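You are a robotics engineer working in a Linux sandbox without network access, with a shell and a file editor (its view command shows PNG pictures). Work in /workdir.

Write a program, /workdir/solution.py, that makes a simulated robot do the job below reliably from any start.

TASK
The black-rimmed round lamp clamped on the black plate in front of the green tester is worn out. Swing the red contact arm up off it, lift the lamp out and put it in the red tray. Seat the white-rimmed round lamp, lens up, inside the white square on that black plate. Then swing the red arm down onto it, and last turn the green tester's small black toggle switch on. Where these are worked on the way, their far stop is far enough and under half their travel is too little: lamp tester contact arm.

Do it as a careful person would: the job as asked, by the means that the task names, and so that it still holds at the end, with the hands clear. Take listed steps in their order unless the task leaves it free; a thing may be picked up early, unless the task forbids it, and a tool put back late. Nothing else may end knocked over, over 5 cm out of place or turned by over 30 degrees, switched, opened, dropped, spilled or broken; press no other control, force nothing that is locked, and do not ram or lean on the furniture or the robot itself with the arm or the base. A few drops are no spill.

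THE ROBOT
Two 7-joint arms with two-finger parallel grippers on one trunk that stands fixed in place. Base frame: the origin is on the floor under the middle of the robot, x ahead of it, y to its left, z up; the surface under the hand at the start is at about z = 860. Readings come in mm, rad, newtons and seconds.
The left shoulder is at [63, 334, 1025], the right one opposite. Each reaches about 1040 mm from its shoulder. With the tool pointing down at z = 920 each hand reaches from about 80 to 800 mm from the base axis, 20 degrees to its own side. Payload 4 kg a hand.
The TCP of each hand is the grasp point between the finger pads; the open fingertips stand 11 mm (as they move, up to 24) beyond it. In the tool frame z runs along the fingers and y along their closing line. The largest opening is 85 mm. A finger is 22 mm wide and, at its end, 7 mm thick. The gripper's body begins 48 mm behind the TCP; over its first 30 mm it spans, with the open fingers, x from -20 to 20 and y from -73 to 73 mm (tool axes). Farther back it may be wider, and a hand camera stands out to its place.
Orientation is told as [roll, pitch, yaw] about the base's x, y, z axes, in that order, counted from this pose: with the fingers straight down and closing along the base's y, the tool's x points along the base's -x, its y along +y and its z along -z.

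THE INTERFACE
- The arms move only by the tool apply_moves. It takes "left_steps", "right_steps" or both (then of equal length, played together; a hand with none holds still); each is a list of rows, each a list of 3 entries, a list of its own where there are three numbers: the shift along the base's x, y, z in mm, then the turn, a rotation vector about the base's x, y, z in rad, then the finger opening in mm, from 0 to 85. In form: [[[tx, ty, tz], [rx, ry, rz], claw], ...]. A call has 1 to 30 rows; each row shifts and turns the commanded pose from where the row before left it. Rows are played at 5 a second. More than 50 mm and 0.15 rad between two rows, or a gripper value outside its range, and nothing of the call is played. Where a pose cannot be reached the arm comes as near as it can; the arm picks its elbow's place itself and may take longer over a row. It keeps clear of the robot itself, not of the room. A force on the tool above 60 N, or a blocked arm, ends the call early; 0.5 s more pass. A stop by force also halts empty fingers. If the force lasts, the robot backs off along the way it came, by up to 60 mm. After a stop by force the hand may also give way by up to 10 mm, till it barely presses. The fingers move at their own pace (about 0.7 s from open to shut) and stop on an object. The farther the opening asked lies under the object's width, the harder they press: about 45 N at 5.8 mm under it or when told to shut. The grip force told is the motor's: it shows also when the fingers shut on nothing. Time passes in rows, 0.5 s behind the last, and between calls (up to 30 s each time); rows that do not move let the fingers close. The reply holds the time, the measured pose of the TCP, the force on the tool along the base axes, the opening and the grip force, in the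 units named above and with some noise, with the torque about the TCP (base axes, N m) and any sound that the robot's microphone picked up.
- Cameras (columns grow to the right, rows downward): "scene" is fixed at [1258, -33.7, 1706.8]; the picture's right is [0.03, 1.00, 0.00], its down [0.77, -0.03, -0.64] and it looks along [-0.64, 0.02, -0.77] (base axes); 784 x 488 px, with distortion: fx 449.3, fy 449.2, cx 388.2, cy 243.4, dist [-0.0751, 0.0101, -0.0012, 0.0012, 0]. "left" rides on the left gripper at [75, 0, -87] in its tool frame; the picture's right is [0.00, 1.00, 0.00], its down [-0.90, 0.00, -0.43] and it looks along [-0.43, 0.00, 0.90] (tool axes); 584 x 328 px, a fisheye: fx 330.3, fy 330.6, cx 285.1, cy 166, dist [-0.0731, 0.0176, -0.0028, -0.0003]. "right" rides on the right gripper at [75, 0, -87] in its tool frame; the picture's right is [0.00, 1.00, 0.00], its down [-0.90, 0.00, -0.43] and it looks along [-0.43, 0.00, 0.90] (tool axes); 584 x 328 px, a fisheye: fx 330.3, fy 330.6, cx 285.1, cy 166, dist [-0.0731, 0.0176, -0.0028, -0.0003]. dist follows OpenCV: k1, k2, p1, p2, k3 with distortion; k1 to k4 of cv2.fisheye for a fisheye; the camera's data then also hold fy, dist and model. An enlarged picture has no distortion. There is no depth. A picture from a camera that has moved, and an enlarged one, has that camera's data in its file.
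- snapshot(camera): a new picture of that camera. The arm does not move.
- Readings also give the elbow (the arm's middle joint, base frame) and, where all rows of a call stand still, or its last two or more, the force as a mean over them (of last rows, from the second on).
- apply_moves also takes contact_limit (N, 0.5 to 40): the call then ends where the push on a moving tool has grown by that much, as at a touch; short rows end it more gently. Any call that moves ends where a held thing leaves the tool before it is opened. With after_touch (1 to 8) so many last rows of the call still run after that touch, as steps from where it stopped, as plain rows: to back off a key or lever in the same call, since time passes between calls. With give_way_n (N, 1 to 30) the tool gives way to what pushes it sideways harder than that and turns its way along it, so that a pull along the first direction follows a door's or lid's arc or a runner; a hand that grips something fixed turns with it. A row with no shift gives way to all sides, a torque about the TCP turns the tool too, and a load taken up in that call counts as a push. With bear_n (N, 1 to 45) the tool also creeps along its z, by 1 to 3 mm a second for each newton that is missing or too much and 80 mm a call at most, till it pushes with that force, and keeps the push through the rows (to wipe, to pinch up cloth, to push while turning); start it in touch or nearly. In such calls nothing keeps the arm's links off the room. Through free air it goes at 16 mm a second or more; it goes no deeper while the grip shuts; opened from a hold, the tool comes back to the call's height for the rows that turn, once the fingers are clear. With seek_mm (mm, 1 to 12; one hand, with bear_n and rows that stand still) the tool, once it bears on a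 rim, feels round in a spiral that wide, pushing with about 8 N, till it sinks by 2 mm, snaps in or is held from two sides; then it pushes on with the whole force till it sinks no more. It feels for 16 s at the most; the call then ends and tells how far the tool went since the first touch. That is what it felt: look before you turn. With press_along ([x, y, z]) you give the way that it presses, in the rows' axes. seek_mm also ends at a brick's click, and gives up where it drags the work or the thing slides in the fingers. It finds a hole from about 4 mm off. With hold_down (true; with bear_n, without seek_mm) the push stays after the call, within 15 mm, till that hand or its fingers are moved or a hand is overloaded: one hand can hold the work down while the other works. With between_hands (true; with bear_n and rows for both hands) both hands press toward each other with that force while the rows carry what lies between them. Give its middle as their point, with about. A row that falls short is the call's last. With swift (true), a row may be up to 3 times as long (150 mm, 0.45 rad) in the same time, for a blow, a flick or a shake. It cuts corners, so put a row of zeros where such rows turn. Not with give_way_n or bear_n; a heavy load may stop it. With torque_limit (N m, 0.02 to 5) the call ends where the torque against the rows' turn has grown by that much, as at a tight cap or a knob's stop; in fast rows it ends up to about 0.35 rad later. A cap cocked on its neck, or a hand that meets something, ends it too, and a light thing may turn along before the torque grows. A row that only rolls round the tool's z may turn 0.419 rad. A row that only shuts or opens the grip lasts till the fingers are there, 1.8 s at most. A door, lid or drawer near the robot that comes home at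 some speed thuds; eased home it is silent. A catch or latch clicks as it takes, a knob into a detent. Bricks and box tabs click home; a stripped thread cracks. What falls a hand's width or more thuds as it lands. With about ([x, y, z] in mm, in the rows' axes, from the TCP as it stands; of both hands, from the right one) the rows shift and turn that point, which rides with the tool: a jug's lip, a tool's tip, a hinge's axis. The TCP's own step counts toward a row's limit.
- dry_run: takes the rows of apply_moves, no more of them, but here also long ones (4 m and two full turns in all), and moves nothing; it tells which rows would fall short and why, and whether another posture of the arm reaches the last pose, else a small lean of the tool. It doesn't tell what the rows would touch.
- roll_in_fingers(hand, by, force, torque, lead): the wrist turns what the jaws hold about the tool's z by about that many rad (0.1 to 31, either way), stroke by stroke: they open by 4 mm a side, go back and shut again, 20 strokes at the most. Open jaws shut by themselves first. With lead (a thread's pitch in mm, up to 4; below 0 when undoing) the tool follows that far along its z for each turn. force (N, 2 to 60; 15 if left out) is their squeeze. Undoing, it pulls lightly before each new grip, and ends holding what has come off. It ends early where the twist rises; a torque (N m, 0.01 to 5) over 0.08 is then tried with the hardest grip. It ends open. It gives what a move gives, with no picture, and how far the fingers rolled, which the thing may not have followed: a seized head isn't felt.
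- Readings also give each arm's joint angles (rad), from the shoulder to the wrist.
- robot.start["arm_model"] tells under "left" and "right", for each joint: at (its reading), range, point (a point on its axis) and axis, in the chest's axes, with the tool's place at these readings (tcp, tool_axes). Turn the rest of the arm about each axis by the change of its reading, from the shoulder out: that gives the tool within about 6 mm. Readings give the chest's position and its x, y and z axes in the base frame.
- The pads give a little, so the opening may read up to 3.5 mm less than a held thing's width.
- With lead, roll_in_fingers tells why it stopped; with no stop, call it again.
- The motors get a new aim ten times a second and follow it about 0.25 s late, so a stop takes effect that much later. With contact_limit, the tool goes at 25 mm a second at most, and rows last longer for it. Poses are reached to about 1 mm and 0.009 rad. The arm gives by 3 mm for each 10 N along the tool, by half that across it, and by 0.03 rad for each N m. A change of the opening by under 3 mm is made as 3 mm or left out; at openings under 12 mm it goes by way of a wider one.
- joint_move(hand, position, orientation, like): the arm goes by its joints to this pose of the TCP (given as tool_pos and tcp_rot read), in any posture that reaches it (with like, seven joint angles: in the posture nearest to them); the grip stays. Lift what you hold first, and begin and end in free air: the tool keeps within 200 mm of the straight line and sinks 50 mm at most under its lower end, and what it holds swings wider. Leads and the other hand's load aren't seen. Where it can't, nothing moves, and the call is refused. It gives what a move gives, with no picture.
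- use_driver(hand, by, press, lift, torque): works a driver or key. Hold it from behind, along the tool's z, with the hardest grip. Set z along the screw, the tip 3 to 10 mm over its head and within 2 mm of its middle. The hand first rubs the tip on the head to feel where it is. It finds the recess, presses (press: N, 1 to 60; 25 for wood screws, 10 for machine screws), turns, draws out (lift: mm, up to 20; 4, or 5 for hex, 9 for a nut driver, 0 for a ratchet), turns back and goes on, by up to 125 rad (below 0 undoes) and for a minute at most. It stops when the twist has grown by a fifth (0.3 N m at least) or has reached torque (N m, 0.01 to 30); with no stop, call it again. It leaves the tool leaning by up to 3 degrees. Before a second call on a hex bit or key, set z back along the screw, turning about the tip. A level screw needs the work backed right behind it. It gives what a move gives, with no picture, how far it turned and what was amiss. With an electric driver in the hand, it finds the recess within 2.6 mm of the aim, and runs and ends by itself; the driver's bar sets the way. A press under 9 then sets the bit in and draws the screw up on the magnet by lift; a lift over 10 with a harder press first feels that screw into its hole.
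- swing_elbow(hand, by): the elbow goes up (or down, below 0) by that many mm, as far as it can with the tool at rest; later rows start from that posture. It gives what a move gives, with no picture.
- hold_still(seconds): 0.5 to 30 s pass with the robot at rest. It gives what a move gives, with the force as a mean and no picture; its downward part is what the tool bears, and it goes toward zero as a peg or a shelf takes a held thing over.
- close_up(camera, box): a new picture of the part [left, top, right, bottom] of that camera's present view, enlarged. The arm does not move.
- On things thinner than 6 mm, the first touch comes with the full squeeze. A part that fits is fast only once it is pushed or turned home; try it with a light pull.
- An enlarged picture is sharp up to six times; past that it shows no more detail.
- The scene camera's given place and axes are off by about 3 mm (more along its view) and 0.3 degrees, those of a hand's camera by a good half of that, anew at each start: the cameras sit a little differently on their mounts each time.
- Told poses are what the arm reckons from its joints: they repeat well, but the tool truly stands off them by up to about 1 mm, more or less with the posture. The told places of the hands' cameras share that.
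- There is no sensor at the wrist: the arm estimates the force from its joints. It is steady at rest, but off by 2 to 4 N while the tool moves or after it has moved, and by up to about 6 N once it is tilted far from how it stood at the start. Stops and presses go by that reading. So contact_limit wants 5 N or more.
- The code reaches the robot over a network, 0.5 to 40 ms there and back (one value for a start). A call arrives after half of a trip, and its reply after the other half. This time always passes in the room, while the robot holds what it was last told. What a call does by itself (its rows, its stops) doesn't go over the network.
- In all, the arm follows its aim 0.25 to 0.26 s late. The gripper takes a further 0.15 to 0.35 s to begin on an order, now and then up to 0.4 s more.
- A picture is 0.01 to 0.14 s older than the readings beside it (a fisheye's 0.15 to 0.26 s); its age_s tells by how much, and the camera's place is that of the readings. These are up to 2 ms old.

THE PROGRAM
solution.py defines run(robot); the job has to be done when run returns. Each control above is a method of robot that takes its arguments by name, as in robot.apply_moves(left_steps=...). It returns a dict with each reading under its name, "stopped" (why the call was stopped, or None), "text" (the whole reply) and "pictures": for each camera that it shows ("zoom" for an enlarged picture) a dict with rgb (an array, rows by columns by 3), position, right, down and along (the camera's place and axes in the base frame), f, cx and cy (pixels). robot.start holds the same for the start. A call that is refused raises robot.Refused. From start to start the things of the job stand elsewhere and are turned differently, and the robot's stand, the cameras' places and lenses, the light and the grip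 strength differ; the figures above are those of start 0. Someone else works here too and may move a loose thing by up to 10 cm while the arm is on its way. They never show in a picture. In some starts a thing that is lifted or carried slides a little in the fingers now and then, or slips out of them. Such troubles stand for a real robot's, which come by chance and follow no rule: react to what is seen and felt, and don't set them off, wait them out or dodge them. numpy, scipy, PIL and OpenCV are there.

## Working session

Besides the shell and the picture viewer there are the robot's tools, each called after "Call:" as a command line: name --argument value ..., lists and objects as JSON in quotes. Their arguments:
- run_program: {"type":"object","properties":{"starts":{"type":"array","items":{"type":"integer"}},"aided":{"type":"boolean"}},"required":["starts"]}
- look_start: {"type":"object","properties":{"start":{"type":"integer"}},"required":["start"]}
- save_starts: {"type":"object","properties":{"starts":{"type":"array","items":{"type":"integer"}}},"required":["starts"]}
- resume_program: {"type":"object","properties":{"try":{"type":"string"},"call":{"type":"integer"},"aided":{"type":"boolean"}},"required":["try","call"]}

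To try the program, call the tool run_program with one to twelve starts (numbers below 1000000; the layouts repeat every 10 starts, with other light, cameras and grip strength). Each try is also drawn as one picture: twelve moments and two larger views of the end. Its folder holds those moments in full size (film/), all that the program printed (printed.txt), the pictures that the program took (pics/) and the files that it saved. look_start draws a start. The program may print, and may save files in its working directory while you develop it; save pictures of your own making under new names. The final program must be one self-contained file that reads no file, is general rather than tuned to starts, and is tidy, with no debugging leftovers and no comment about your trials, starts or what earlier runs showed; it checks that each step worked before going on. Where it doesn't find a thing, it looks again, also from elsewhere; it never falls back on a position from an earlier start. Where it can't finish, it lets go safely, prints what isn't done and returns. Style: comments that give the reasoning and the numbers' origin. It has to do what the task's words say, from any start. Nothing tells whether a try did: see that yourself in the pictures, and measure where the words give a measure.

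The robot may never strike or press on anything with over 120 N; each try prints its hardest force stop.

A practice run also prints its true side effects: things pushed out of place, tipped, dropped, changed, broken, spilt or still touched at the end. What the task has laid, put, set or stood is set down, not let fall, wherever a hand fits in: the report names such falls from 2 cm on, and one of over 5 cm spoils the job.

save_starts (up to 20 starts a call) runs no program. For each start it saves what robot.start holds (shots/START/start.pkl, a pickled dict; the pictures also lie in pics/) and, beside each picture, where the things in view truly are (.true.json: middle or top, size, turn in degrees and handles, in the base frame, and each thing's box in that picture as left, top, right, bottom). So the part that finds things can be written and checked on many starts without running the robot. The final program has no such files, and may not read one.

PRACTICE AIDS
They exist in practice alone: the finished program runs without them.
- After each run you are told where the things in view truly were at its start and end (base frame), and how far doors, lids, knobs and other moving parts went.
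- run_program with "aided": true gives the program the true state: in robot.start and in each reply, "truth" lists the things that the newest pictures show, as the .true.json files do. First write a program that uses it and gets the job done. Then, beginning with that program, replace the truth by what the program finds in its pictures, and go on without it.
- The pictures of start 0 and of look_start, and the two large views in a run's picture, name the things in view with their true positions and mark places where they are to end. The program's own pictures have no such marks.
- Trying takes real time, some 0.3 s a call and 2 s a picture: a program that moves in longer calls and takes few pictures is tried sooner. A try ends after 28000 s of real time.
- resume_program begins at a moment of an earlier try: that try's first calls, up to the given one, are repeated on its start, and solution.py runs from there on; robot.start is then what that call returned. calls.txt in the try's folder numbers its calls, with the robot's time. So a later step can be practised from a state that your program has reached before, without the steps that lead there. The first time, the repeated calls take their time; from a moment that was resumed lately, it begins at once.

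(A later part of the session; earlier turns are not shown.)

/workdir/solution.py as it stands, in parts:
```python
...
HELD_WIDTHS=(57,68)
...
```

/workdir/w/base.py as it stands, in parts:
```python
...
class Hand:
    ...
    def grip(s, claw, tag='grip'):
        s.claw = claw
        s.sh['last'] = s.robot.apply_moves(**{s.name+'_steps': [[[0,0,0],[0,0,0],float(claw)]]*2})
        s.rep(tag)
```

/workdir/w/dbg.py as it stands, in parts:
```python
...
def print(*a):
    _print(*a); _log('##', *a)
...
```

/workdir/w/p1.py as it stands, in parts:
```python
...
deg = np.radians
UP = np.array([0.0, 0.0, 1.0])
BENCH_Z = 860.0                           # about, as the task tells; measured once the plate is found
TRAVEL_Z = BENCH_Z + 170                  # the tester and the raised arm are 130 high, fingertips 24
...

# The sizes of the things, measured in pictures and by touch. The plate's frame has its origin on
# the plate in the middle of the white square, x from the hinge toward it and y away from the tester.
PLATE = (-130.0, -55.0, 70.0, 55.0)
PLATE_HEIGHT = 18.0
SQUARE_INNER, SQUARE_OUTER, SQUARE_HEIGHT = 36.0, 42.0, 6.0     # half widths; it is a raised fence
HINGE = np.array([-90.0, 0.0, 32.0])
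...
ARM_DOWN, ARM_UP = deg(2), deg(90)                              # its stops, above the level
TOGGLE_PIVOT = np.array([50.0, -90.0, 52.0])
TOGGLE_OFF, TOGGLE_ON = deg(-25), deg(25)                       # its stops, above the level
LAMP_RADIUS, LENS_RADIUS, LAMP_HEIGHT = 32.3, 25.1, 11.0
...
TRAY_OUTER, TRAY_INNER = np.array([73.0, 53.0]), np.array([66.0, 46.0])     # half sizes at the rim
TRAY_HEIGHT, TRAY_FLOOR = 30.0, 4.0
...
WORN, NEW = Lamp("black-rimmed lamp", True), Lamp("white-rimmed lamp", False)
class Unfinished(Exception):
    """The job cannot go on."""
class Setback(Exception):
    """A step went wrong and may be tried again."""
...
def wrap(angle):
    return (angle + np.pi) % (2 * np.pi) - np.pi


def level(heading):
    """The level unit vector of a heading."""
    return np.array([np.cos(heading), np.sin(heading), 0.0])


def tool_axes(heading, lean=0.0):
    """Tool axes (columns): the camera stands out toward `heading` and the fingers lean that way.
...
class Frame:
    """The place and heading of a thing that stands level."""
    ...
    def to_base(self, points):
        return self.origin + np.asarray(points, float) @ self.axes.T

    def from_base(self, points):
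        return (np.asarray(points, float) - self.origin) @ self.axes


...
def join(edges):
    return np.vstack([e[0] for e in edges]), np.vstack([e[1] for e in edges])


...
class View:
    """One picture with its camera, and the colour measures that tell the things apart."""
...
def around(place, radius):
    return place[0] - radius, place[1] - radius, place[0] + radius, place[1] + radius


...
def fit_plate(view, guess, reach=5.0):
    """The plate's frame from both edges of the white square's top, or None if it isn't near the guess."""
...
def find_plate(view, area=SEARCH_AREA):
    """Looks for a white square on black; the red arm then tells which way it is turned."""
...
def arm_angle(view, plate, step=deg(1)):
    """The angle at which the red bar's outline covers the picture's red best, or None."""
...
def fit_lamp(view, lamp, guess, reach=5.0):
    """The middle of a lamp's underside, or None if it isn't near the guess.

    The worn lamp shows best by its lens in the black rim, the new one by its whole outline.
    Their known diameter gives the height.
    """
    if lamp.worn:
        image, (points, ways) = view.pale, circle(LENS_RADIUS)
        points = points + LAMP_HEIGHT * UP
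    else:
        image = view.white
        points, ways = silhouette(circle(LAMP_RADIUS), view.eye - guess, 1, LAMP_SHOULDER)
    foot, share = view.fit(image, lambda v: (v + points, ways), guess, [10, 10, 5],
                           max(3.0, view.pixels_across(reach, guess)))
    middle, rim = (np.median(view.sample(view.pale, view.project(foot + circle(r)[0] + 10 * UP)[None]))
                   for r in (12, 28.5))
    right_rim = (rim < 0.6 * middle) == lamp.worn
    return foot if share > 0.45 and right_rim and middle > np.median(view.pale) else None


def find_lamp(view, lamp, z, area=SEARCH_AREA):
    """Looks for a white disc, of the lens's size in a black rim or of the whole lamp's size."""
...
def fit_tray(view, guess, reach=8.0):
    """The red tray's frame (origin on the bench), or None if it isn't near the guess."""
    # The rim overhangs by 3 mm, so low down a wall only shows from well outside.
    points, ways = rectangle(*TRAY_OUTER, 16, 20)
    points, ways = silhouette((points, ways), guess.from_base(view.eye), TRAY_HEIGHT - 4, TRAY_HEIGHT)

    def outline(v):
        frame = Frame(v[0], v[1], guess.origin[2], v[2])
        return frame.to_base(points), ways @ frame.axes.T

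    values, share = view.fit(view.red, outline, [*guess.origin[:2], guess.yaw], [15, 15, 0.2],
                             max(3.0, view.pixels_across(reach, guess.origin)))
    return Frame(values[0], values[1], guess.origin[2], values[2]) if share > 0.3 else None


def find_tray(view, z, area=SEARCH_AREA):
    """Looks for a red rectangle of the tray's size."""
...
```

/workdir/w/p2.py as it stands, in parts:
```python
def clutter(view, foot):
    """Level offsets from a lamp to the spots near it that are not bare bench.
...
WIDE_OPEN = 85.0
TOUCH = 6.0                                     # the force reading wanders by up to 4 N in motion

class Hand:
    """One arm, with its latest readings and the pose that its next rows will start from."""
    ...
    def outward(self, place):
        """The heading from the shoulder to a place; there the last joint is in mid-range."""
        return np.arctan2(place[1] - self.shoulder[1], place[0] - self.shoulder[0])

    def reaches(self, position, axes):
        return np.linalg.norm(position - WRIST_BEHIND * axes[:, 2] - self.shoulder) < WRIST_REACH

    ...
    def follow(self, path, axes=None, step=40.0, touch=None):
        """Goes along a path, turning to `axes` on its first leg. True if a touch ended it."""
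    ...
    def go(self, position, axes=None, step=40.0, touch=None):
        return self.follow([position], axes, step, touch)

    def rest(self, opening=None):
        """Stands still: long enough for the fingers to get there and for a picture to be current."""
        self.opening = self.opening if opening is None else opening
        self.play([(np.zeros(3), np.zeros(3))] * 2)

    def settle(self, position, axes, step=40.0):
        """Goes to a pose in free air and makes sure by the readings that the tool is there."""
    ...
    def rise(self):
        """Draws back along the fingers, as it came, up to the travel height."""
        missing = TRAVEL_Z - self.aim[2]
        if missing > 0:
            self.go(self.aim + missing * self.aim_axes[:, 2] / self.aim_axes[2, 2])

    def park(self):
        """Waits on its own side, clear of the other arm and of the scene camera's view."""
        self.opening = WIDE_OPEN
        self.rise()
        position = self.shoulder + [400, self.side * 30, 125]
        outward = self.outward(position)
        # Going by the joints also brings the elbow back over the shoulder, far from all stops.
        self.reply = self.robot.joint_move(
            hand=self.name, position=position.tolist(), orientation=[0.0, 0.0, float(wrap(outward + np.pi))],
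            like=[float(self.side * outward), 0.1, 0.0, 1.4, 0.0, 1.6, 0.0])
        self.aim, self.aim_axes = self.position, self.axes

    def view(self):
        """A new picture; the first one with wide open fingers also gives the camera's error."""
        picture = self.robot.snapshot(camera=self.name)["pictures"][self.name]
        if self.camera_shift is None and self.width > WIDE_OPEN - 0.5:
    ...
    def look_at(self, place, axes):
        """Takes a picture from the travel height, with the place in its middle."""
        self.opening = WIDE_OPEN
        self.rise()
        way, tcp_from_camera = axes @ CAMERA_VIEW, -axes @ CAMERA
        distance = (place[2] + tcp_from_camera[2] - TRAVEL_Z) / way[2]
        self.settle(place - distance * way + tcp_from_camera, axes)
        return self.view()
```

View /workdir/w/a.png

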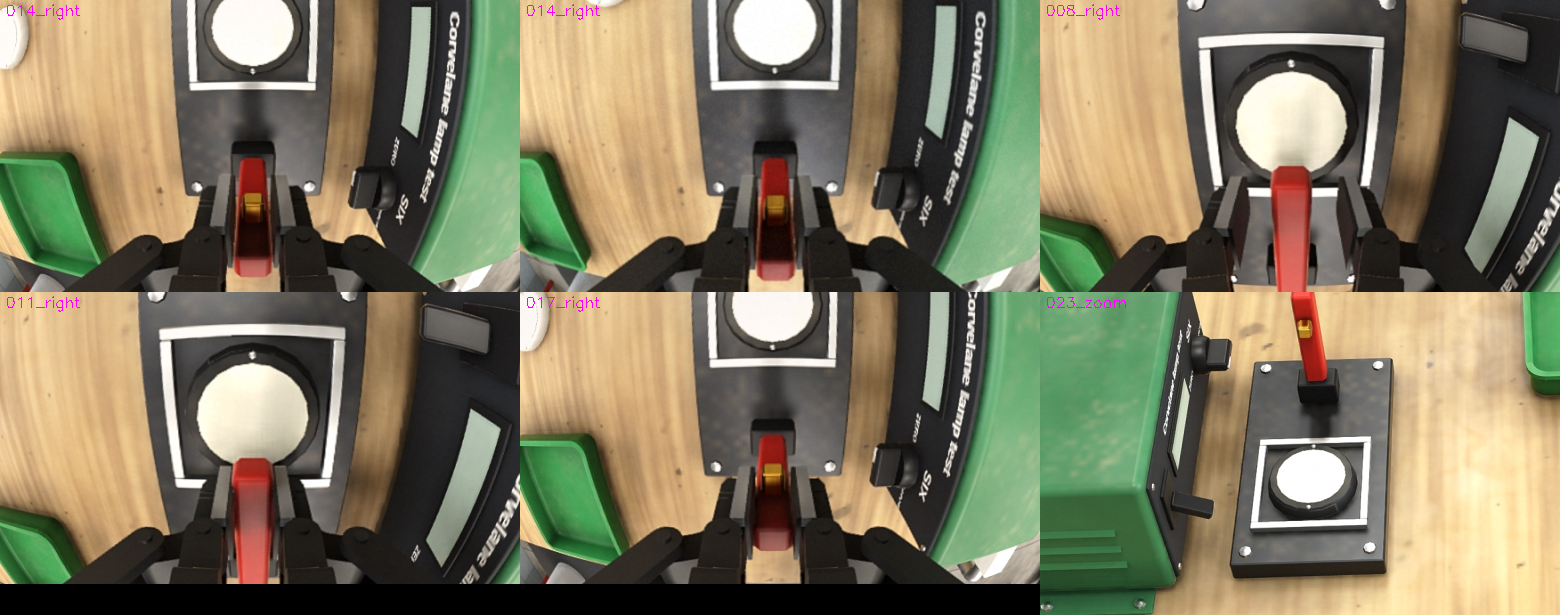

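```bash
cd /workdir/w; python3 - <<'E'
s=open('/workdir/w/p2.py').read()
s=s.replace('''        self.reply = self.robot.joint_move(
            hand=self.name, position=position.tolist(), orientation=[0.0, 0.0, float(wrap(outward + np.pi))],
            like=[float(self.side * outward), 0.1, 0.0, 1.4, 0.0, 1.6, 0.0])
        self.aim, self.aim_axes = self.position, self.axes
''','''        try:
            self.reply = self.robot.joint_move(
                hand=self.name, position=position.tolist(), orientation=[0.0, 0.0, float(wrap(outward + np.pi))],
                like=[float(self.side * outward), 0.2, 0.0, 1.3, 0.0, 1.6, 0.0])
            self.aim, self.aim_axes = self.position, self.axes
        except self.robot.Refused:
            self.go(position, tool_axes(outward))
''')
s=s.replace('''        self.settle(place - distance * way + tcp_from_camera, axes)
''','''        position = place - distance * way + tcp_from_camera
        for _ in range(12):     # the picture still shows a place that is 120 mm farther out
            if not self.reaches(position, axes):
                position = position - 10 * level(self.outward(position))
        self.settle(position, axes)
''')
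s=s.replace("        if missing > 0:\n","        if missing > 2:\n")
s=s.replace('''TOUCH = 6.0 ''','''HELD_WIDTHS = (57.0, 68.0)                      # the lamp is 66 mm wide, and the pads give by 3.5
TOUCH = 6.0 ''')
open('/workdir/w/p2.py','w').write(s)
s=open('/workdir/w/p1.py').read()
s=s.replace('''    return foot if share > 0.45 and right_rim and middle > np.median(view.pale) else None''','''    right_size = abs(foot[2] - guess[2]) < 25       # a disc of another size fits at another height
    return foot if share > 0.45 and right_rim and right_size and middle > np.median(view.pale) else None''')
open('/workdir/w/p1.py','w').write(s)
E
cat > p3.py <<'E'


# --------------------------------------------------------------------------------------------- job

LEAN = deg(40)
TIP_AHEAD = 3.6             # the leaning fingers' lowest corner lies this far ahead of the TCP
AROUND_LAMP = 77.0          # 5.5 mm to spare on each side, and the fingertips still meet the fence
SQUEEZE, RELEASE = 50.0, 71.0
GRIP_HEIGHT = 3.5           # fingertips above the lamp's underside, where nothing is in their way
CARRY_HEIGHT = 40.0         # of the lamp over the bench: clears the trays, and a slip is no long fall
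BESIDE_NEST = np.array([0.0, 130.0, 0.0])       # there a carried lamp is clear of plate and arm
ATTEMPTS = 6


def tip_drop(opening):
    """How far the leaning fingers end below the TCP; they reach farther out as they shut."""
    return np.interp(opening, [62, 66, 74, 77, 85], [21.4, 20.8, 19.2, 18.5, 15.7])


def arm_grip(angle):
    """The upright TCP (plate frame) whose pad ends hold the bar 55 mm from the hinge."""
    return HINGE + Rotation.from_rotvec([0, -angle, 0]).apply([55.0, 0.0, -3.0]) + [5.0, 0.0, 19.0]


def toggle_grip(angle):
    """The leaning TCP (plate frame) whose pads hold the toggle near its end, 27 mm from its pivot."""
    return (TOGGLE_PIVOT + 27 * np.array([0.0, np.cos(angle), np.sin(angle)])
            - 16 * tool_axes(-np.pi / 2, LEAN)[:, 2])


class Job:
    def __init__(self, robot):
        self.robot = robot
        self.hands = Hand(robot, "left"), Hand(robot, "right")
        self.lamp_hand, self.arm_hand = self.hands
        self.plate = None           # as last seen by any camera
        self.nest = None            # the same, as the lamp hand saw it from straight above
        self.last_seen = {}         # where each lamp should be now
        self.hang = 0.0             # of the held lamp's underside below the TCP

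    # Finding things

    def search(self, name, find):
        """Looks for a thing anywhere: by the scene camera, with the hands away, then from above."""
        hand = self.lamp_hand
        for _ in range(2):
            found = find(View(self.robot.snapshot(camera="scene")["pictures"]["scene"]))
            if found is not None:
                return found
            if hand.holds_lamp:
                hand.go(hand.aim - 100 * level(hand.outward(hand.aim)) + 40 * UP)
            else:
                hand.park()
        for distance, bearing in ((550, 0), (550, 25), (650, 45), (800, 35), (800, 15), (800, -5)):
            heading = hand.side * deg(bearing)
            spot = np.r_[hand.shoulder[:2], BENCH_Z] + distance * level(heading)
            found = find(hand.look_at(spot, tool_axes(heading, LEAN)))
            if found is not None:
                return found
        raise Unfinished(f"the {name} is nowhere to be seen")

    def see_plate(self, hand, point, axes):
        """Looks at a point of the plate's frame and fits that frame anew; returns the picture."""
        view = hand.look_at(self.plate.to_base(point), axes)
        plate = fit_plate(view, self.plate) or find_plate(view, around(self.plate.origin, 150))
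        if plate is None:
            self.plate = self.search("plate", find_plate)
            raise Setback("the plate was not where it had been seen")
        self.plate = plate
        return view

    def over_plate(self, place, margin=0.0):
        x, y, _ = self.plate.from_base(place)
        return PLATE[0] - margin < x < PLATE[2] + margin and PLATE[1] - margin < y < PLATE[3] + margin

    def toward_tester(self):
        return self.plate.yaw - np.pi / 2

    def locate(self, lamp):
        """Looks at a lamp from the travel height; returns its underside's middle and the picture."""
        hand, guess = self.lamp_hand, self.last_seen.pop(lamp, None)
        for _ in range(4):
            if guess is None:
                guess = self.search(lamp.name, lambda view: find_lamp(view, lamp, BENCH_Z + 5))
            heading = self.toward_tester() if self.over_plate(guess, 20) else hand.outward(guess)
            view = hand.look_at(guess, tool_axes(heading, LEAN))
            foot = find_lamp(view, lamp, guess[2], around(guess, 200))
            if foot is not None and np.linalg.norm(foot - guess) < 40:      # else look at it squarely
                self.last_seen[lamp] = foot
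                return foot, view
            guess = foot
        raise Setback(f"the {lamp.name} was not where it had been seen")

    # Levers

    def work_lever(self, hand, grip, axes, start, stop, pinch):
        """Pinches a lever from both sides and leads it along its arc until its stop is felt.

        The tool doesn't turn: the lever pivots between the pads, which a light pinch allows.
        """
        def arc(first, last, step):
            angles = np.linspace(first, last, int(abs(last - first) / step) + 2)[1:]
            return [self.plate.to_base(grip(angle)) for angle in angles]

        hand.opening = 40.0
        hold = self.plate.to_base(grip(start))
        hand.settle(hold - 40 * axes[:, 2], axes)
        if hand.go(hold, step=5, touch=8):
            raise Setback("a finger met something beside the lever")
        hand.rest(pinch)
        if hand.width < pinch + 1:
            raise Setback("the fingers missed the lever")
        # The pads creep on the lever by a few mm, so the stop is felt for over a span of angles.
        way = np.sign(stop - start)
        near = start + way * max(abs(stop - start) - deg(22), 0)
        hand.follow(arc(start, near, deg(4)))
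        hand.follow(arc(near, stop + way * deg(14), deg(1.5)), touch=8)
        hand.rest(40.0)

    def swing_arm(self, stop, attempt):
        hand, axes = self.arm_hand, tool_axes(self.plate.yaw)
        angle = arm_angle(self.see_plate(hand, HINGE * [0.5, 0, 0], axes), self.plate)
        if angle is None:
            raise Setback("the red arm was not seen")
        if abs(angle - stop) < deg(9):      # the picture tells the angle to within 6 degrees
            hand.park()
            return True
        for other in (ARM_DOWN, ARM_UP):
            angle = other if abs(angle - other) < deg(9) else angle
        # The bar is 16 mm wide: 13 pinches it with about 18 N, and 10 with all the gripper has.
        self.work_lever(hand, arm_grip, axes, angle, stop, pinch=max(13.0 - 1.5 * attempt, 10.0))
        return False

    def raise_arm(self, attempt):
        return self.swing_arm(ARM_UP, attempt)

    def lower_arm(self, attempt):
        if attempt == 0:
            self.lamp_hand.park()
        return self.swing_arm(ARM_DOWN, attempt)

    def switch_on(self, attempt):
        hand, axes = self.lamp_hand, tool_axes(self.toward_tester(), LEAN)
        self.see_plate(hand, TOGGLE_PIVOT * [1, 0.5, 0], axes)
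        if attempt:
            hand.park()
            return True
        self.work_lever(hand, toggle_grip, axes, TOGGLE_OFF, TOGGLE_ON, pinch=7.0)
        return False

    # Lamps

    def free_heading(self, view, foot):
        """The heading, within the wrist's easy range, that leaves the fingers the most room."""
        hand, spots = self.lamp_hand, clutter(view, foot)

        def cost(turn):
            heading = hand.outward(foot) + turn
            along, across = spots @ level(heading), abs(spots @ level(heading + np.pi / 2))
            # Seen from above: the fingers with 6 mm to spare, and their wider linkage higher up.
            fingers = np.sum((across < 58) & (along > -32) & (along < 24))
            linkage = np.sum((across < 80) & (along > -70) & (along < 5))
            far = not hand.reaches(foot + 80 * UP, tool_axes(heading, LEAN))
            return 1e6 * far + fingers + 0.1 * linkage + 5 * abs(turn)

        return hand.outward(foot) + min(deg(np.arange(-70, 71, 5)), key=cost)

    def pick(self, lamp, foot, view):
        """Takes a lamp by its rim and lifts it to the carrying height, clear of the plate."""
        hand, on_plate = self.lamp_hand, self.over_plate(foot, 20)
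        heading = self.toward_tester() if on_plate else self.free_heading(view, foot)
        axes = tool_axes(heading, LEAN)

        def tcp(tips):
            return np.r_[(foot - TIP_AHEAD * level(heading))[:2], tips + tip_drop(hand.opening)]

        # From the hover the camera looks straight down on the lamp, so its height doesn't matter.
        hover = tcp(foot[2] + 40)
        hand.go(hover + (TRAVEL_Z - hover[2]) * axes[:, 2] / axes[2, 2], axes)
        hand.settle(hover, axes)
        view = hand.view()
        foot = fit_lamp(view, lamp, foot)
        if foot is None:
            raise Setback(f"the {lamp.name} has been moved")
        if on_plate:
            self.nest = fit_plate(view, self.plate) or self.nest

        hand.opening = AROUND_LAMP
        hand.settle(tcp(foot[2] + LAMP_HEIGHT + 6), axes, step=10)
        touched = hand.go(tcp(foot[2] - 5), step=1, touch=TOUCH)
        ground = hand.position[2] - tip_drop(hand.opening)
        if ground > foot[2] + LAMP_HEIGHT - 2:
            raise Setback(f"a finger landed on something beside the {lamp.name}")
        # Unless the fingertips stand on something higher, like the fence, they tell the lamp's level.
        underside = ground if touched and ground < foot[2] + 3 else foot[2]
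        hand.go(np.r_[hand.aim[:2], max(ground, underside + GRIP_HEIGHT) + tip_drop(2 * LAMP_RADIUS - 2)])
        hand.rest(SQUEEZE)
        if not HELD_WIDTHS[0] < hand.width < HELD_WIDTHS[1]:
            raise Setback(f"the fingers missed the {lamp.name}")
        hand.holds_lamp, self.hang = True, hand.position[2] - underside
        hand.go(np.r_[hand.aim[:2], self.carry_z()], step=5)
        if on_plate:
            hand.go(np.r_[self.plate.to_base(BESIDE_NEST)[:2], self.carry_z()], step=20)

    def carry_z(self):
        return self.plate.origin[2] - PLATE_HEIGHT + CARRY_HEIGHT + self.hang

    def release(self, lamp):
        """Opens just enough to be free of the lamp and lifts the fingers straight out."""
        hand = self.lamp_hand
        hand.holds_lamp = False
        self.last_seen[lamp] = hand.position - self.hang * UP
        hand.rest(RELEASE)
        hand.go(hand.aim + 30 * UP, step=8)

    def tray_pose(self, tray):
        """How to put the lamp into the tray: (level TCP position, heading, lean, room for the fingers).

        The open fingers are 97 mm wide over their backs, more than the tray is inside, so they have
        to stand askew in it. Where the arm cannot reach that, only their thin ends may dip in.
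        """
        hand, poses = self.lamp_hand, []
        for lean in LEAN + deg([0, 12, 24]):
            for shift in (0, -10, 10, -20, 20):
                place = tray.to_base([shift, 0, 0])
                for turn in deg(np.arange(-70, 71, 5)):
                    heading = hand.outward(place) + turn
                    position = np.r_[(place - TIP_AHEAD * level(heading))[:2], self.carry_z()]
                    if hand.reaches(position, tool_axes(heading, lean)):
                        corners = Frame(*place, heading).to_base(
                            [(along, side * across, 0) for along, across in ((17, 43), (-17, 43), (10, 49), (-13, 49))
                             for side in (1, -1)])
                        room = np.min(TRAY_INNER - abs(tray.from_base(corners)[:, :2]))
                        merit = (min(room, 10) if room > 4 else 0) - abs(turn) - abs(shift) / 20
                        poses.append((merit, position, heading, lean, room))
            if poses:
                return max(poses, key=lambda pose: pose[0])[1:]
        raise Unfinished("the red tray is out of reach")

    def put_in_tray(self):
        hand, bench = self.lamp_hand, self.plate.origin[2] - PLATE_HEIGHT
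        tray = None
        for _ in range(4):
            guess = tray or self.search("red tray", lambda view: find_tray(view, bench))
            position, heading, lean, room = self.tray_pose(guess)
            # From 70 mm short of it the lamp hides little of the tray.
            hand.settle(position - 70 * level(heading), tool_axes(heading, lean), step=20)
            tray = find_tray(hand.view(), bench, around(guess.origin, 250))
            if tray is None or np.linalg.norm(tray.origin - guess.origin) > 30:
                continue
            position, heading, lean, room = self.tray_pose(tray)
            hand.settle(position, tool_axes(heading, lean), step=20)
            tray, planned = fit_tray(hand.view(), tray), tray
            if tray is not None and np.linalg.norm(tray.origin - planned.origin) < 6:
                break
        else:
            raise Unfinished("the red tray was not where it had been seen")
        # The fingers are thin over their last 7 mm; from there the lamp is 13 mm over the floor.
        lowest = bench + TRAY_FLOOR + self.hang - 4 if room > 4 else bench + TRAY_HEIGHT - 7 + tip_drop(hand.width)
        hand.go(np.r_[hand.aim[:2], lowest], step=1.5, touch=TOUCH)
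        self.release(WORN)

    def seat(self):
        hand, axes = self.lamp_hand, tool_axes(self.toward_tester(), LEAN)
        hand.settle(np.r_[self.nest.to_base(BESIDE_NEST)[:2], self.carry_z()], axes, step=20)
        # Lamp and nest are both measured from straight above, so the camera's error cancels.
        foot = fit_lamp(hand.view(), NEW, hand.position + TIP_AHEAD * level(self.toward_tester()) - self.hang * UP, 8)
        if foot is None:
            raise Setback(f"the {NEW.name} is not level in the fingers")
        above = (self.nest.origin + hand.position - foot)[:2]
        hand.go(np.r_[above, self.carry_z()], step=20)
        hand.settle(np.r_[above, self.nest.origin[2] + self.hang + SQUARE_HEIGHT + 7], axes, step=5)
        hand.go(np.r_[hand.aim[:2], self.nest.origin[2] + self.hang - 5], step=1, touch=TOUCH)
        self.release(NEW)

    def discard_worn(self, attempt):
        foot, view = self.locate(WORN)
        tray = find_tray(view, BENCH_Z, around(foot, 180))
        if tray is not None and all(abs(tray.from_base(foot)[:2]) < TRAY_INNER - LAMP_RADIUS + 8):
            return True
        self.pick(WORN, foot, view)
        self.put_in_tray()
        return False

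    def seat_new(self, attempt):
        foot, view = self.locate(NEW)
        plate = fit_plate(view, self.plate) if self.over_plate(foot) else None
        # The lamp has 3 mm of play in the square; any farther out it would lie on the fence.
        if plate is not None and all(abs(plate.from_base(foot)[:2]) < 2.7):
            return True
        self.pick(NEW, foot, view)
        self.seat()
        return False

    # The whole

    def prepare(self, attempt):
        for hand in self.hands:
            hand.view()
            hand.park()
        self.plate = self.nest = self.search("plate", find_plate)
        if level(self.toward_tester())[1] > 0:
            self.arm_hand, self.lamp_hand = self.hands
        self.last_seen[WORN] = self.plate.origin
        return True

    def let_go(self):
        """Sets down what is held, opens the fingers and draws the hands back."""
        for hand in self.hands:
            try:
                if hand.holds_lamp:
                    hand.holds_lamp = False
                    hand.go(np.r_[hand.aim[:2], BENCH_Z + self.hang - 5], step=2, touch=TOUCH)
                if hand.aim[2] < TRAVEL_Z - 5:
                    hand.rest(min(hand.width + 12, WIDE_OPEN))
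                    hand.go(hand.aim + 15 * UP, step=5)
                    hand.rise()
            except Setback as setback:
                print(f"While drawing back, {setback}.")

    def carry_out(self, step):
        """Repeats a step until it sees that its goal is reached; each step looks before it acts."""
        for attempt in range(ATTEMPTS):
            try:
                if step(attempt):
                    return
            except Setback as setback:
                print(f"Trying again: {setback}.")
                self.let_go()
        raise Unfinished(f"it did not work in {ATTEMPTS} attempts")


def run(robot):
    job = Job(robot)
    steps = [("find the tester's plate", job.prepare),
             ("swing the red arm up", job.raise_arm),
             (f"put the {WORN.name} in the red tray", job.discard_worn),
             (f"seat the {NEW.name} in the white square", job.seat_new),
             ("swing the red arm down", job.lower_arm),
             ("turn the toggle switch on", job.switch_on)]
    for index, (_, step) in enumerate(steps):
        try:
            job.carry_out(step)
        except (Unfinished, robot.Refused) as reason:
            job.let_go()
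            print(f"Stopped: {reason}. Not done: {'; '.join(name for name, _ in steps[index:])}.")
            return
    print("The job is done.")
E
cat > mk.sh <<'E'
cd /workdir/w; cat p1.py p2.py p3.py $1 > ../solution.py; python3 -m py_compile ../solution.py
E
sh mk.sh dbg.py
```

```text
(no output)
```

Call:
run_program --starts '[0,2]'

```text
start 0: the program ran to its end; ended at 182 s after 117 calls; force stops 0; side effects: none; picture: runs/008_start0/film.png
truly, at the start (base frame, mm): lamp tester contact arm middle [536.0, -175.0, 911.0], turned to 88.0 degrees (shut 0.0, open 88.0); puck lamp middle [590.0, -175.0, 883.0], turned 180.0 degrees; reject tray middle [931.0, 94.0, 875.0], turned -20.0 degrees; puck lamp middle [616.0, 64.0, 865.0], turned 3.0 degrees; lamp tester nest top [590.0, -175.0, 878.0], turned 180.0 degrees; lamp tester switch middle [640.0, -250.0, 923.0], turned to -25.0 degrees (shut -25.0, open 25.0); pass tray middle [420.0, 53.0, 875.0], turned 180.0 degrees; lamp tester dial middle [494.0, -254.0, 920.0], turned to 0.0 degrees (shut 0.0, open 180.0)
truly, at the end (base frame, mm): lamp tester contact arm middle [536.0, -175.0, 911.0], turned to 87.2 degrees (shut 0.0, open 88.0); puck lamp middle [930.0, 94.0, 869.0], turned -106.0 degrees; reject tray middle [931.0, 94.0, 875.0], turned -20.0 degrees; puck lamp middle [590.0, -176.0, 883.0], turned -61.0 degrees; lamp tester nest top [590.0, -175.0, 878.0], turned 180.0 degrees; lamp tester switch middle [640.0, -250.0, 923.0], turned to -25.0 degrees (shut -25.0, open 25.0); lamp tester dial middle [494.0, -254.0, 920.0], turned to 0.0 degrees (shut 0.0, open 180.0); pass tray middle [420.0, 53.0, 875.0], turned 180.0 degrees; fuse test key middle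 [830.0, -225.0, 927.0], slid to -0.0 (shut 0.0, open 5.0)
truly, parts that move: lamp tester contact arm turns from 0 (shut) to 88 (open) degrees: 88 at the start, 5.1 to 88 on the way, 87.2 at the end; lamp tester switch turns from -25 (shut) to 25 (open) degrees: -25 at the start, -25 to -19.1 on the way, -25 at the end; lamp tester dial turns from 0 (shut) to 180 (open) degrees: 0 at the start, 0 to 0 on the way, 0 at the end; fuse test key slides from 0 (shut) to 5 (open) mm: -0 at the start, -0 to -0 on the way, -0 at the end; hot air dial turns from 0 (shut) to 140 (open) degrees: 0 at the start, 0 to 0 on the way, 0 at the end
The job is done.

start 2: the program ran to its end; ended at 243 s after 168 calls; force stops 0; side effects: none; picture: runs/008_start2/film.png
truly, at the start (base frame, mm): lamp tester contact arm middle [486.0, -75.0, 911.0], turned to 88.0 degrees (shut 0.0, open 88.0); puck lamp middle [540.0, -75.0, 883.0], turned 180.0 degrees; reject tray middle [810.0, 258.0, 875.0], turned -177.0 degrees; puck lamp middle [602.0, 53.0, 865.0], turned 167.0 degrees; lamp tester nest top [540.0, -75.0, 878.0], turned 180.0 degrees; lamp tester switch middle [590.0, -150.0, 923.0], turned to -25.0 degrees (shut -25.0, open 25.0); pass tray middle [370.0, 218.0, 875.0], turned 180.0 degrees; lamp tester dial middle [444.0, -154.0, 920.0], turned to 0.0 degrees (shut 0.0, open 180.0); fuse middle [770.0, 150.0, 862.0], turned 172.0 degrees
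truly, at the end (base frame, mm): lamp tester contact arm middle [486.0, -75.0, 911.0], turned to 88.0 degrees (shut 0.0, open 88.0); puck lamp middle [812.0, 258.0, 869.0], turned -150.0 degrees; reject tray middle [810.0, 258.0, 875.0], turned -177.0 degrees; puck lamp middle [540.0, -74.0, 883.0], turned 105.0 degrees; lamp tester nest top [540.0, -75.0, 878.0], turned 180.0 degrees; lamp tester switch middle [590.0, -150.0, 937.0], turned to 25.0 degrees (shut -25.0, open 25.0); lamp tester dial middle [444.0, -154.0, 920.0], turned to 0.0 degrees (shut 0.0, open 180.0); pass tray middle [370.0, 218.0, 875.0], turned 180.0 degrees; fuse test key middle [780.0, -125.0, 927.0], slid to -0.0 (shut 0.0, open 5.0); fuse middle [770.0, 150.0, 862.0], turned 172.0 degrees
truly, parts that move: lamp tester contact arm turns from 0 (shut) to 88 (open) degrees: 88 at the start, 4.6 to 88 on the way, 88 at the end; lamp tester switch turns from -25 (shut) to 25 (open) degrees: -25 at the start, -25 to 25 on the way, 25 at the end; lamp tester dial turns from 0 (shut) to 180 (open) degrees: 0 at the start, 0 to 0 on the way, 0 at the end; fuse test key slides from 0 (shut) to 5 (open) mm: -0 at the start, -0 to -0 on the way, -0 at the end
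Trying again: the lamp slipped out of the fingers.
Trying again: the lamp slipped out of the fingers.
The job is done.
```

```bash
cd /workdir/runs; ls 008_start0; f=$(find 008_start0 -name log.txt); sed -n '8,22p;88,120p' $f | cut -c1-175; echo; f=$(find 008_start2 -name log.txt); grep -n -B7 -A3 '##' $f | cut -c1-190 | head -60; tail -20 $f | cut -c1-170
```

```text
calls.txt
film
film.png
log.txt
pics
printed.txt
solution.py
8 t>raise_arm>swing_arm>see_plate>look_at>view snapshot {'camera': 'right'}
9 swing_arm>work_lever>settle>go r [ 558.9 -172.4  967.1] [0.5 0.3] F [-1.2 -0.4  0.6] w 40.3 0.0   
10 raise_arm>swing_arm>work_lever>settle>rest r [ 559.1 -172.4  967.2] [0.5 0.3] F [-1.  -0.2  0.3] w 40.3 0.1   
11 raise_arm>swing_arm>work_lever>go r [ 558.8 -172.5  927.4] [0.5 0.2] F [-1.6 -0.1  1.7] w 40.3 0.0   
12 arry_out>raise_arm>swing_arm>work_lever>rest r [ 558.8 -174.6  927.6] [0.1 0.2] F [-2.3 -2.   0.5] w 15.8 17.6   
13 carry_out>raise_arm>swing_arm>work_lever r [ 532.4 -174.6  978.3] [0.1 1.5] F [ 9.7 -1.5 -4.4] w 15.8 21.7   
14 carry_out>raise_arm>swing_arm>work_lever r [ 507.  -174.8  987.2] [0.1 1.9] F [-3.1 -1.6 -0.1] w 15.8 21.2 STOP row 21 (right hand): the force on the tool changed by as muc
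15 arry_out>raise_arm>swing_arm>work_lever>rest r [ 507.9 -174.9  987. ] [0.1 1.9] F [-0.7 -0.4  0.1] w 40.9 0.1   
16 see_plate>look_at>rise>go r [ 507.9 -174.8 1030.3] [0.1 2. ] F [-0.8 -2.   0.5] w 84.8 0.1   
17 see_plate>look_at>settle>go r [ 584.2 -172.8 1029.4] [0.1 1.7] F [-2.   0.2  1. ] w 84.8 0.1   
18 swing_arm>see_plate>look_at>settle>rest r [ 583.5 -172.9 1030. ] [0.1 2. ] F [-2.2  0.1  1.1] w 84.8 0.0   
19 see_plate>look_at>settle>go r [ 583.7 -172.8 1029.8] [ 0.1 -0.1] F [-1.2 -1.   1.1] w 84.8 0.0   
20 swing_arm>see_plate>look_at>settle>rest r [ 583.9 -172.8 1030.1] [0.1 0. ] F [-1.4 -1.2  1. ] w 84.8 0.0   
21 t>raise_arm>swing_arm>see_plate>look_at>view snapshot {'camera': 'right'}
22 carry_out>raise_arm>swing_arm>park r [ 462.7 -304.1 1149.7] [4.3 0.1] F [-0.6 -0.1  0.2] w 84.8 0.0   [0.072, 0.213, 0.014, 1.283, -0.003, 1.642, 0.017]
88 lower_arm>swing_arm>work_lever>settle>rest r [ 507.  -173.8 1022.3] [0.2 0. ] F [-0.6  0.2  1. ] w 39.9 0.1   
89 lower_arm>swing_arm>work_lever>go r [ 506.6 -173.7  981.9] [ 0.2 -0.1] F [-1.9  0.3  1.8] w 39.9 0.0   
90 arry_out>lower_arm>swing_arm>work_lever>rest r [ 506.4 -174.8  981.7] [ 0.1 -0.1] F [-2.2 -1.8  2.1] w 15.8 17.9   
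91 carry_out>lower_arm>swing_arm>work_lever r [ 550.1 -174.5  950.2] [ 0. -1.] F [-12.7  -5.4   9.5] w 15.8 21.7   
92 carry_out>lower_arm>swing_arm>work_lever r [ 554.6 -174.6  927. ] [ 0.  -0.7] F [-0.9 -0.9  1.3] w 15.8 21.5 STOP row 20 (right hand): the force on the tool changed by as m
93 arry_out>lower_arm>swing_arm>work_lever>rest r [ 554.5 -174.5  928.1] [ 0.  -0.7] F [-1.4 -0.8  0.6] w 39.6 0.1   
94 see_plate>look_at>rise>go r [ 554.5 -174.4 1031. ] [ 0.  -0.6] F [-0.9  0.2  1.5] w 85.1 0.1   
95 see_plate>look_at>settle>go r [ 583.6 -174.1 1031.3] [ 0.  -0.7] F [-2.4 -0.7  0.4] w 85.1 0.1   
96 swing_arm>see_plate>look_at>settle>rest r [ 583.8 -173.9 1031.2] [ 0.1 -0.6] F [-2.1 -0.8  0.3] w 85.1 0.1   
97 see_plate>look_at>settle>go r [ 583.5 -172.8 1029.8] [ 0.1 -0.1] F [-1.6 -0.5  1.3] w 85.1 0.0   
98 swing_arm>see_plate>look_at>settle>rest r [ 583.4 -172.7 1029.6] [ 0.1 -0.1] F [-1.7 -0.4  0.8] w 85.1 0.0   
99 t>lower_arm>swing_arm>see_plate>look_at>view snapshot {'camera': 'right'}
100 carry_out>lower_arm>swing_arm>park r [ 463.  -304.1 1150.2] [4.1 0. ] F [-0.3  1.   0.9] w 85.1 0.1   [0.063, 0.216, 0.0, 1.279, 0.002, 1.646, 0.01]
101 see_plate>look_at>settle>go l [ 638.8 -145.5 1031.4] [-90.1  40. ] F [-0.3 -0.6  0.8] w 85.1 0.1   
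102 switch_on>see_plate>look_at>settle>rest l [ 638.8 -147.4 1030. ] [-90.1  39.9] F [ 0.7 -1.1  0.1] w 85.1 0.0   
103 carry_out>switch_on>see_plate>look_at>view snapshot {'camera': 'left'}
104 switch_on>work_lever>settle>go l [ 641.1 -205.9  960.5] [-90.1  39.9] F [ 0.  -0.5  1. ] w 40.3 0.1   
105 carry_out>switch_on>work_lever>settle>rest l [ 641.  -205.8  960.9] [-90.2  39.9] F [ 0.  -0.5  1. ] w 40.3 0.1   
106 carry_out>switch_on>work_lever>go l [ 640.5 -231.2  929.6] [-90.1  39.9] F [ 0.  -0.8  1.5] w 40.3 0.1   
107 carry_out>switch_on>work_lever>rest l [ 640.2 -231.3  930.6] [-90.2  39.9] F [-1.  -1.   1.5] w 13.9 30.3   
108 carry_out>switch_on>work_lever l [ 640.3 -230.9  931.5] [-90.1  39. ] F [ 5.3 -8.6 -7.9] w 13.9 30.1   
109 carry_out>switch_on>work_lever l [ 640.7 -230.6  932.6] [-90.   38.3] F [-0.7  0.7 -4.3] w 13.9 30.0 STOP row 23 (left hand): the force on the tool changed by as much as  
110 carry_out>switch_on>work_lever>rest l [ 640.7 -230.6  932.6] [-90.1  38.4] F [ 1.1 -2.   1.1] w 39.6 0.0   
111 see_plate>look_at>rise>go l [ 640.4 -148.6 1029.7] [-89.9  38.4] F [-0.5 -2.5  1.1] w 85.1 0.1   
112 see_plate>look_at>settle>go l [ 640.4 -151.3 1029.9] [-90.   38.4] F [ 0.7 -2.9  1.1] w 85.1 0.0   
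113 switch_on>see_plate>look_at>settle>rest l [ 640.5 -151.2 1029.8] [-89.9  38.4] F [ 0.7 -2.9  1.2] w 85.1 0.1   
114 see_plate>look_at>settle>go l [ 641.1 -151.4 1030.2] [-90.  40.] F [ 0.6 -0.5  1.8] w 85.1 0.0   
115 switch_on>see_plate>look_at>settle>rest l [ 641.1 -151.3 1030.1] [-90.   39.9] F [ 0.7 -0.5  1.9] w 85.1 0.0   
116 carry_out>switch_on>see_plate>look_at>view snapshot {'camera': 'left'}
117 carry_out>switch_on>park l [ 462.4  304.7 1150. ] [-4.3  0.1] F [ 0.6 -1.1  0.9] w 85.1 0.0   [0.044, 0.215, -0.021, 1.281, 0.003, 1.644, 0.012]
## The job is done.

70-70 seat_new>seat>settle>go l [540.1  54.4 924.1] [-90.2  40.2] F [ 0.9  0.4 -0.9] w 62.4 25.9   
71-71 carry_out>seat_new>seat>settle>rest l [540.4  54.2 924.3] [-90.   40.2] F [ 1.2  0.1 -0.9] w 62.4 25.9   
72-72 seat_new>seat>settle>go l [540.9  53.6 923. ] [-90.1  39.8] F [ 0.1  0.5 -1. ] w 62.4 25.8   
73-73 carry_out>seat_new>seat>settle>rest l [540.9  53.8 923. ] [-90.   39.8] F [ 0.   0.6 -0.9] w 62.4 25.8   
74-74 carry_out>seat_new>seat>view snapshot {'camera': 'left'}
75-75 carry_out>seat_new>seat>go l [540.1 -70.3 922.6] [-90.1  39.7] F [0.4 1.6 0.4] w 50.5 0.1 STOP row 7 (left hand): the held thing left the tool; the commanded p  
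76-76 carry_out>seat_new>seat>go hold_still {'seconds': 0.5}
77:## Trying again: the lamp slipped out of the fingers.
78-77 carry_out>let_go>rest l [540.1 -70.1 922.5] [-90.   39.8] F [0.4 1.4 0.2] w 62.4 0.0   
79-78 carry_out>let_go>go l [540.9 -69.8 938.2] [-90.   39.8] F [ 0.5 -0.6 -1.3] w 62.4 0.0   
80-79 carry_out>let_go>rise>go l [ 539.6    7.4 1030.3] [-90.   39.8] F [-0.4 -1.  -0.8] w 62.4 0.0   
--
95-94 carry_out>seat_new>pick>settle>rest l [539.7 -33.9 919.6] [-90.   39.9] F [ 0.7  0.4 -0.3] w 77.2 0.2   
96-95 carry_out>seat_new>pick>go l [539.7 -34.2 901.4] [-90.   39.9] F [0.9 0.4 1.1] w 77.2 0.1 STOP row 22 (left hand): the force on the tool changed by as much as   
97-96 carry_out>seat_new>pick>go l [539.  -33.7 907.7] [-90.   39.9] F [-0.1 -0.2 -1. ] w 77.2 0.0   
98-97 carry_out>seat_new>pick>rest l [539.  -33.7 907.9] [-90.   39.9] F [ 0.6 -0.1 -0.4] w 62.0 26.2   
99-98 carry_out>seat_new>pick>go l [539.6 -33.9 924.2] [-90.1  39.8] F [ 0.  -0.6  0.3] w 62.0 0.1   
100-99 carry_out>seat_new>pick>go l [538.6 -26.3 924.3] [-90.   39.9] F [ 0.4 -0.7 -0.9] w 50.5 0.1 STOP row 1 (left hand): the held thing left the tool; the commanded p  
101-100 carry_out>seat_new>pick>go hold_still {'seconds': 0.5}
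102:## Trying again: the lamp slipped out of the fingers.
103-101 carry_out>let_go>rest l [538.5 -26.3 924.4] [-90.   39.8] F [ 0.6  0.9 -0.3] w 62.4 0.0   
104-102 carry_out>let_go>go l [538.4 -26.5 939.7] [-90.   39.9] F [ 0.   0.4 -1.4] w 62.4 0.0   
105-103 carry_out>let_go>rise>go l [ 537.9   49.8 1030.2] [-89.9  39.9] F [ 0.5  0.5 -1.4] w 62.4 0.1   
--
164-162 see_plate>look_at>rise>go l [ 590.9  -56.8 1030.6] [-90.1  40.1] F [ 0.6 -0.1  0. ] w 85.1 0.0   
165-163 see_plate>look_at>settle>go l [ 592.2  -50.  1031. ] [-90.1  40.2] F [ 0.1 -0.2 -0.2] w 85.1 0.0   
166-164 switch_on>see_plate>look_at>settle>rest l [ 592.4  -49.8 1030.5] [-90.   40.1] F [ 0.  -0.1 -0.3] w 85.1 0.0   
167-165 see_plate>look_at>settle>go l [ 591.1  -49.4 1030.2] [-89.5  39.8] F [ 0.8  0.9 -0.7] w 85.1 0.0   
168-166 switch_on>see_plate>look_at>settle>rest l [ 591.2  -49.5 1030.1] [-89.5  39.8] F [ 0.6  0.9 -0.6] w 85.1 0.0   
169-167 carry_out>switch_on>see_plate>look_at>view snapshot {'camera': 'left'}
170-168 carry_out>switch_on>park l [ 462.7  304.2 1149.9] [-4.2  0. ] F [-1.1  0.1 -0.9] w 85.1 0.1   [0.07, 0.215, 0.014, 1.281, -0.005, 1.646, 0.017]
171:## The job is done.
150 t>lower_arm>swing_arm>see_plate>look_at>view snapshot {'camera': 'right'}
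151 carry_out>lower_arm>swing_arm>park r [ 462.6 -304.3 1150.1] [4.3 0. ] F [-1.3  1.6 -1.2] w 84.8 0.0   [0.028, 0.216, -0.044, 1.279, 0.01, 1.646, 0.005]
152 see_plate>look_at>settle>go l [ 593.   -48.7 1030.3] [-90.2  40.2] F [ 0.2 -0.2  0. ] w 85.1 0.1   
153 switch_on>see_plate>look_at>settle>rest l [ 592.6  -48.2 1030.1] [-90.1  40.2] F [ 0.  -0.2 -0.5] w 85.1 0.0   
154 carry_out>switch_on>see_plate>look_at>view snapshot {'camera': 'left'}
155 switch_on>work_lever>settle>go l [ 591.3 -105.1  961.3] [-90.1  40.2] F [0.3 0.2 0.1] w 39.6 0.0   
156 carry_out>switch_on>work_lever>settle>rest l [ 591.4 -105.   961.6] [-90.2  40.2] F [0.4 0.2 0.1] w 39.6 0.0   
157 carry_out>switch_on>work_lever>go l [ 591.1 -130.6  931. ] [-90.2  40.2] F [-0.1  0.7  0.3] w 39.6 0.0   
158 carry_out>switch_on>work_lever>rest l [ 590.2 -130.6  931.2] [-90.2  40. ] F [-2.5  1.5  1.1] w 13.9 17.0   
159 carry_out>switch_on>work_lever l [ 590.1 -128.5  936.6] [-90.2  39.3] F [-1.7 -1.7 -9.3] w 13.9 16.4   
160 carry_out>switch_on>work_lever l [ 590.3 -128.3  946.1] [-90.3  39.8] F [-3.2 -0.6 -5.1] w 13.9 16.7 STOP row 13 (left hand): the force on the tool changed by as much
161 carry_out>switch_on>work_lever>rest l [ 590.3 -128.4  946.3] [-90.3  39.7] F [ 0.6 -0.4  0.2] w 39.6 0.1   
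162 see_plate>look_at>rise>go l [ 590.9  -56.8 1030.6] [-90.1  40.1] F [ 0.6 -0.1  0. ] w 85.1 0.0   
163 see_plate>look_at>settle>go l [ 592.2  -50.  1031. ] [-90.1  40.2] F [ 0.1 -0.2 -0.2] w 85.1 0.0   
164 switch_on>see_plate>look_at>settle>rest l [ 592.4  -49.8 1030.5] [-90.   40.1] F [ 0.  -0.1 -0.3] w 85.1 0.0   
165 see_plate>look_at>settle>go l [ 591.1  -49.4 1030.2] [-89.5  39.8] F [ 0.8  0.9 -0.7] w 85.1 0.0   
166 switch_on>see_plate>look_at>settle>rest l [ 591.2  -49.5 1030.1] [-89.5  39.8] F [ 0.6  0.9 -0.6] w 85.1 0.0   
167 carry_out>switch_on>see_plate>look_at>view snapshot {'camera': 'left'}
168 carry_out>switch_on>park l [ 462.7  304.2 1149.9] [-4.2  0. ] F [-1.1  0.1 -0.9] w 85.1 0.1   [0.07, 0.215, 0.014, 1.281, -0.005, 1.646, 0.017]
## The job is done.
```

View /workdir/runs/008_start2/film.png

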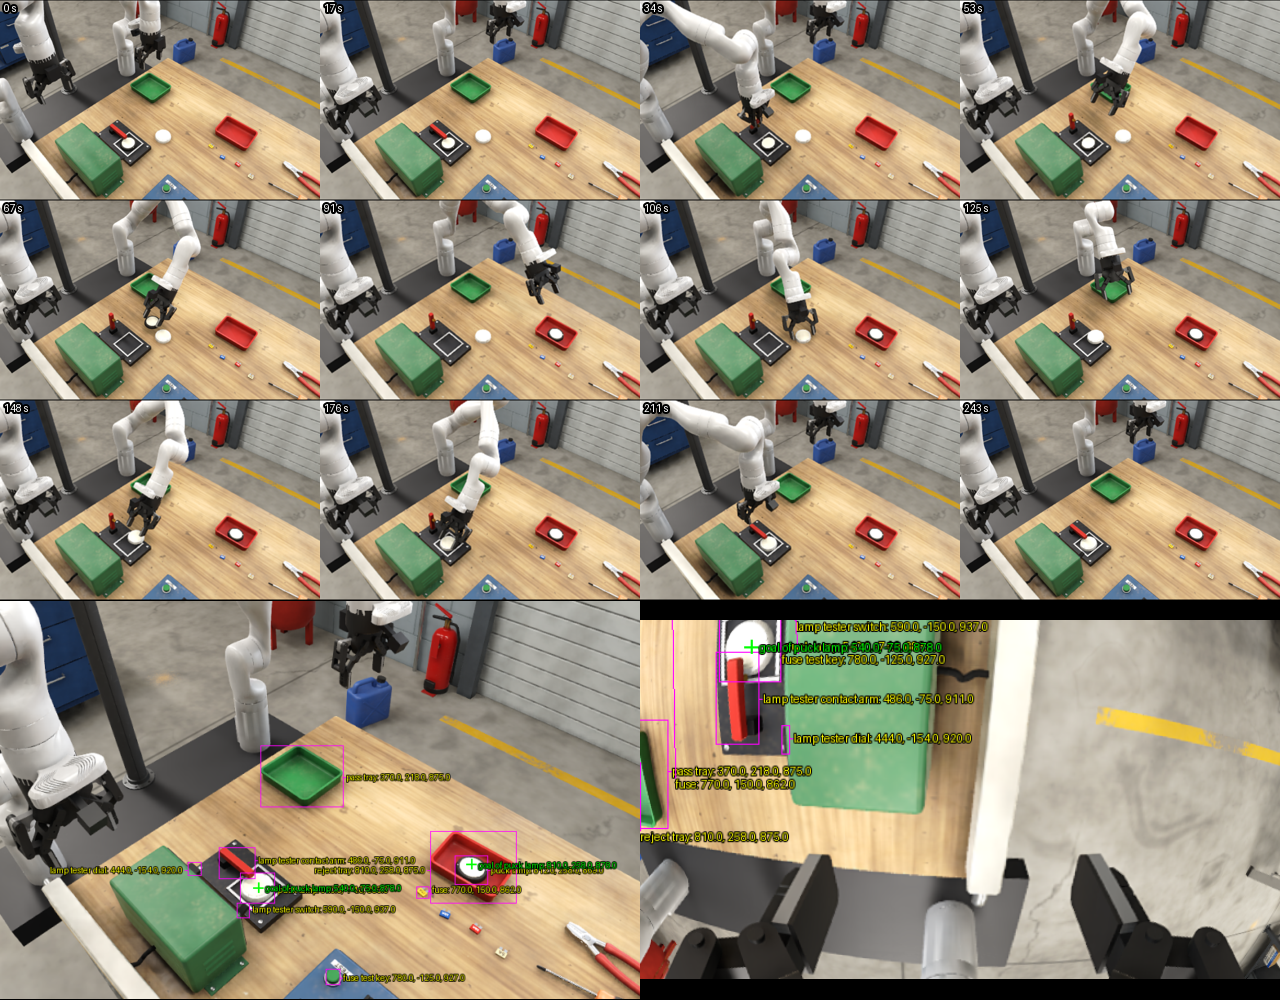

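```bash
cd /workdir/w; ls ../runs/008_start2/pics/*.png | tail -4; python3 - <<'E'
import cv2,numpy as np,glob
fs=sorted(glob.glob('/workdir/runs/008_start2/pics/*left.png'))
g=lambda x:(255*(x/255.)**0.6).astype(np.uint8)
a,b=[cv2.resize(g(cv2.imread(f)[0:200,180:480]),None,fx=2.5,fy=2.5,interpolation=cv2.INTER_CUBIC) for f in fs[-2:]]
c=cv2.resize(g(cv2.imread('/workdir/runs/003_start0/pics/023_zoom.png')),(750,500))
d=cv2.resize(g(cv2.imread('/workdir/runs/003_start0/pics/008_right.png')[0:133,384:584]),(750,500),interpolation=cv2.INTER_CUBIC)
cv2.imwrite('a.png',np.vstack([np.hstack([a,b]),np.hstack([c,d])]))
E
```

```text
../runs/008_start2/pics/161_right.png
../runs/008_start2/pics/176_right.png
../runs/008_start2/pics/180_left.png
../runs/008_start2/pics/195_left.png
```

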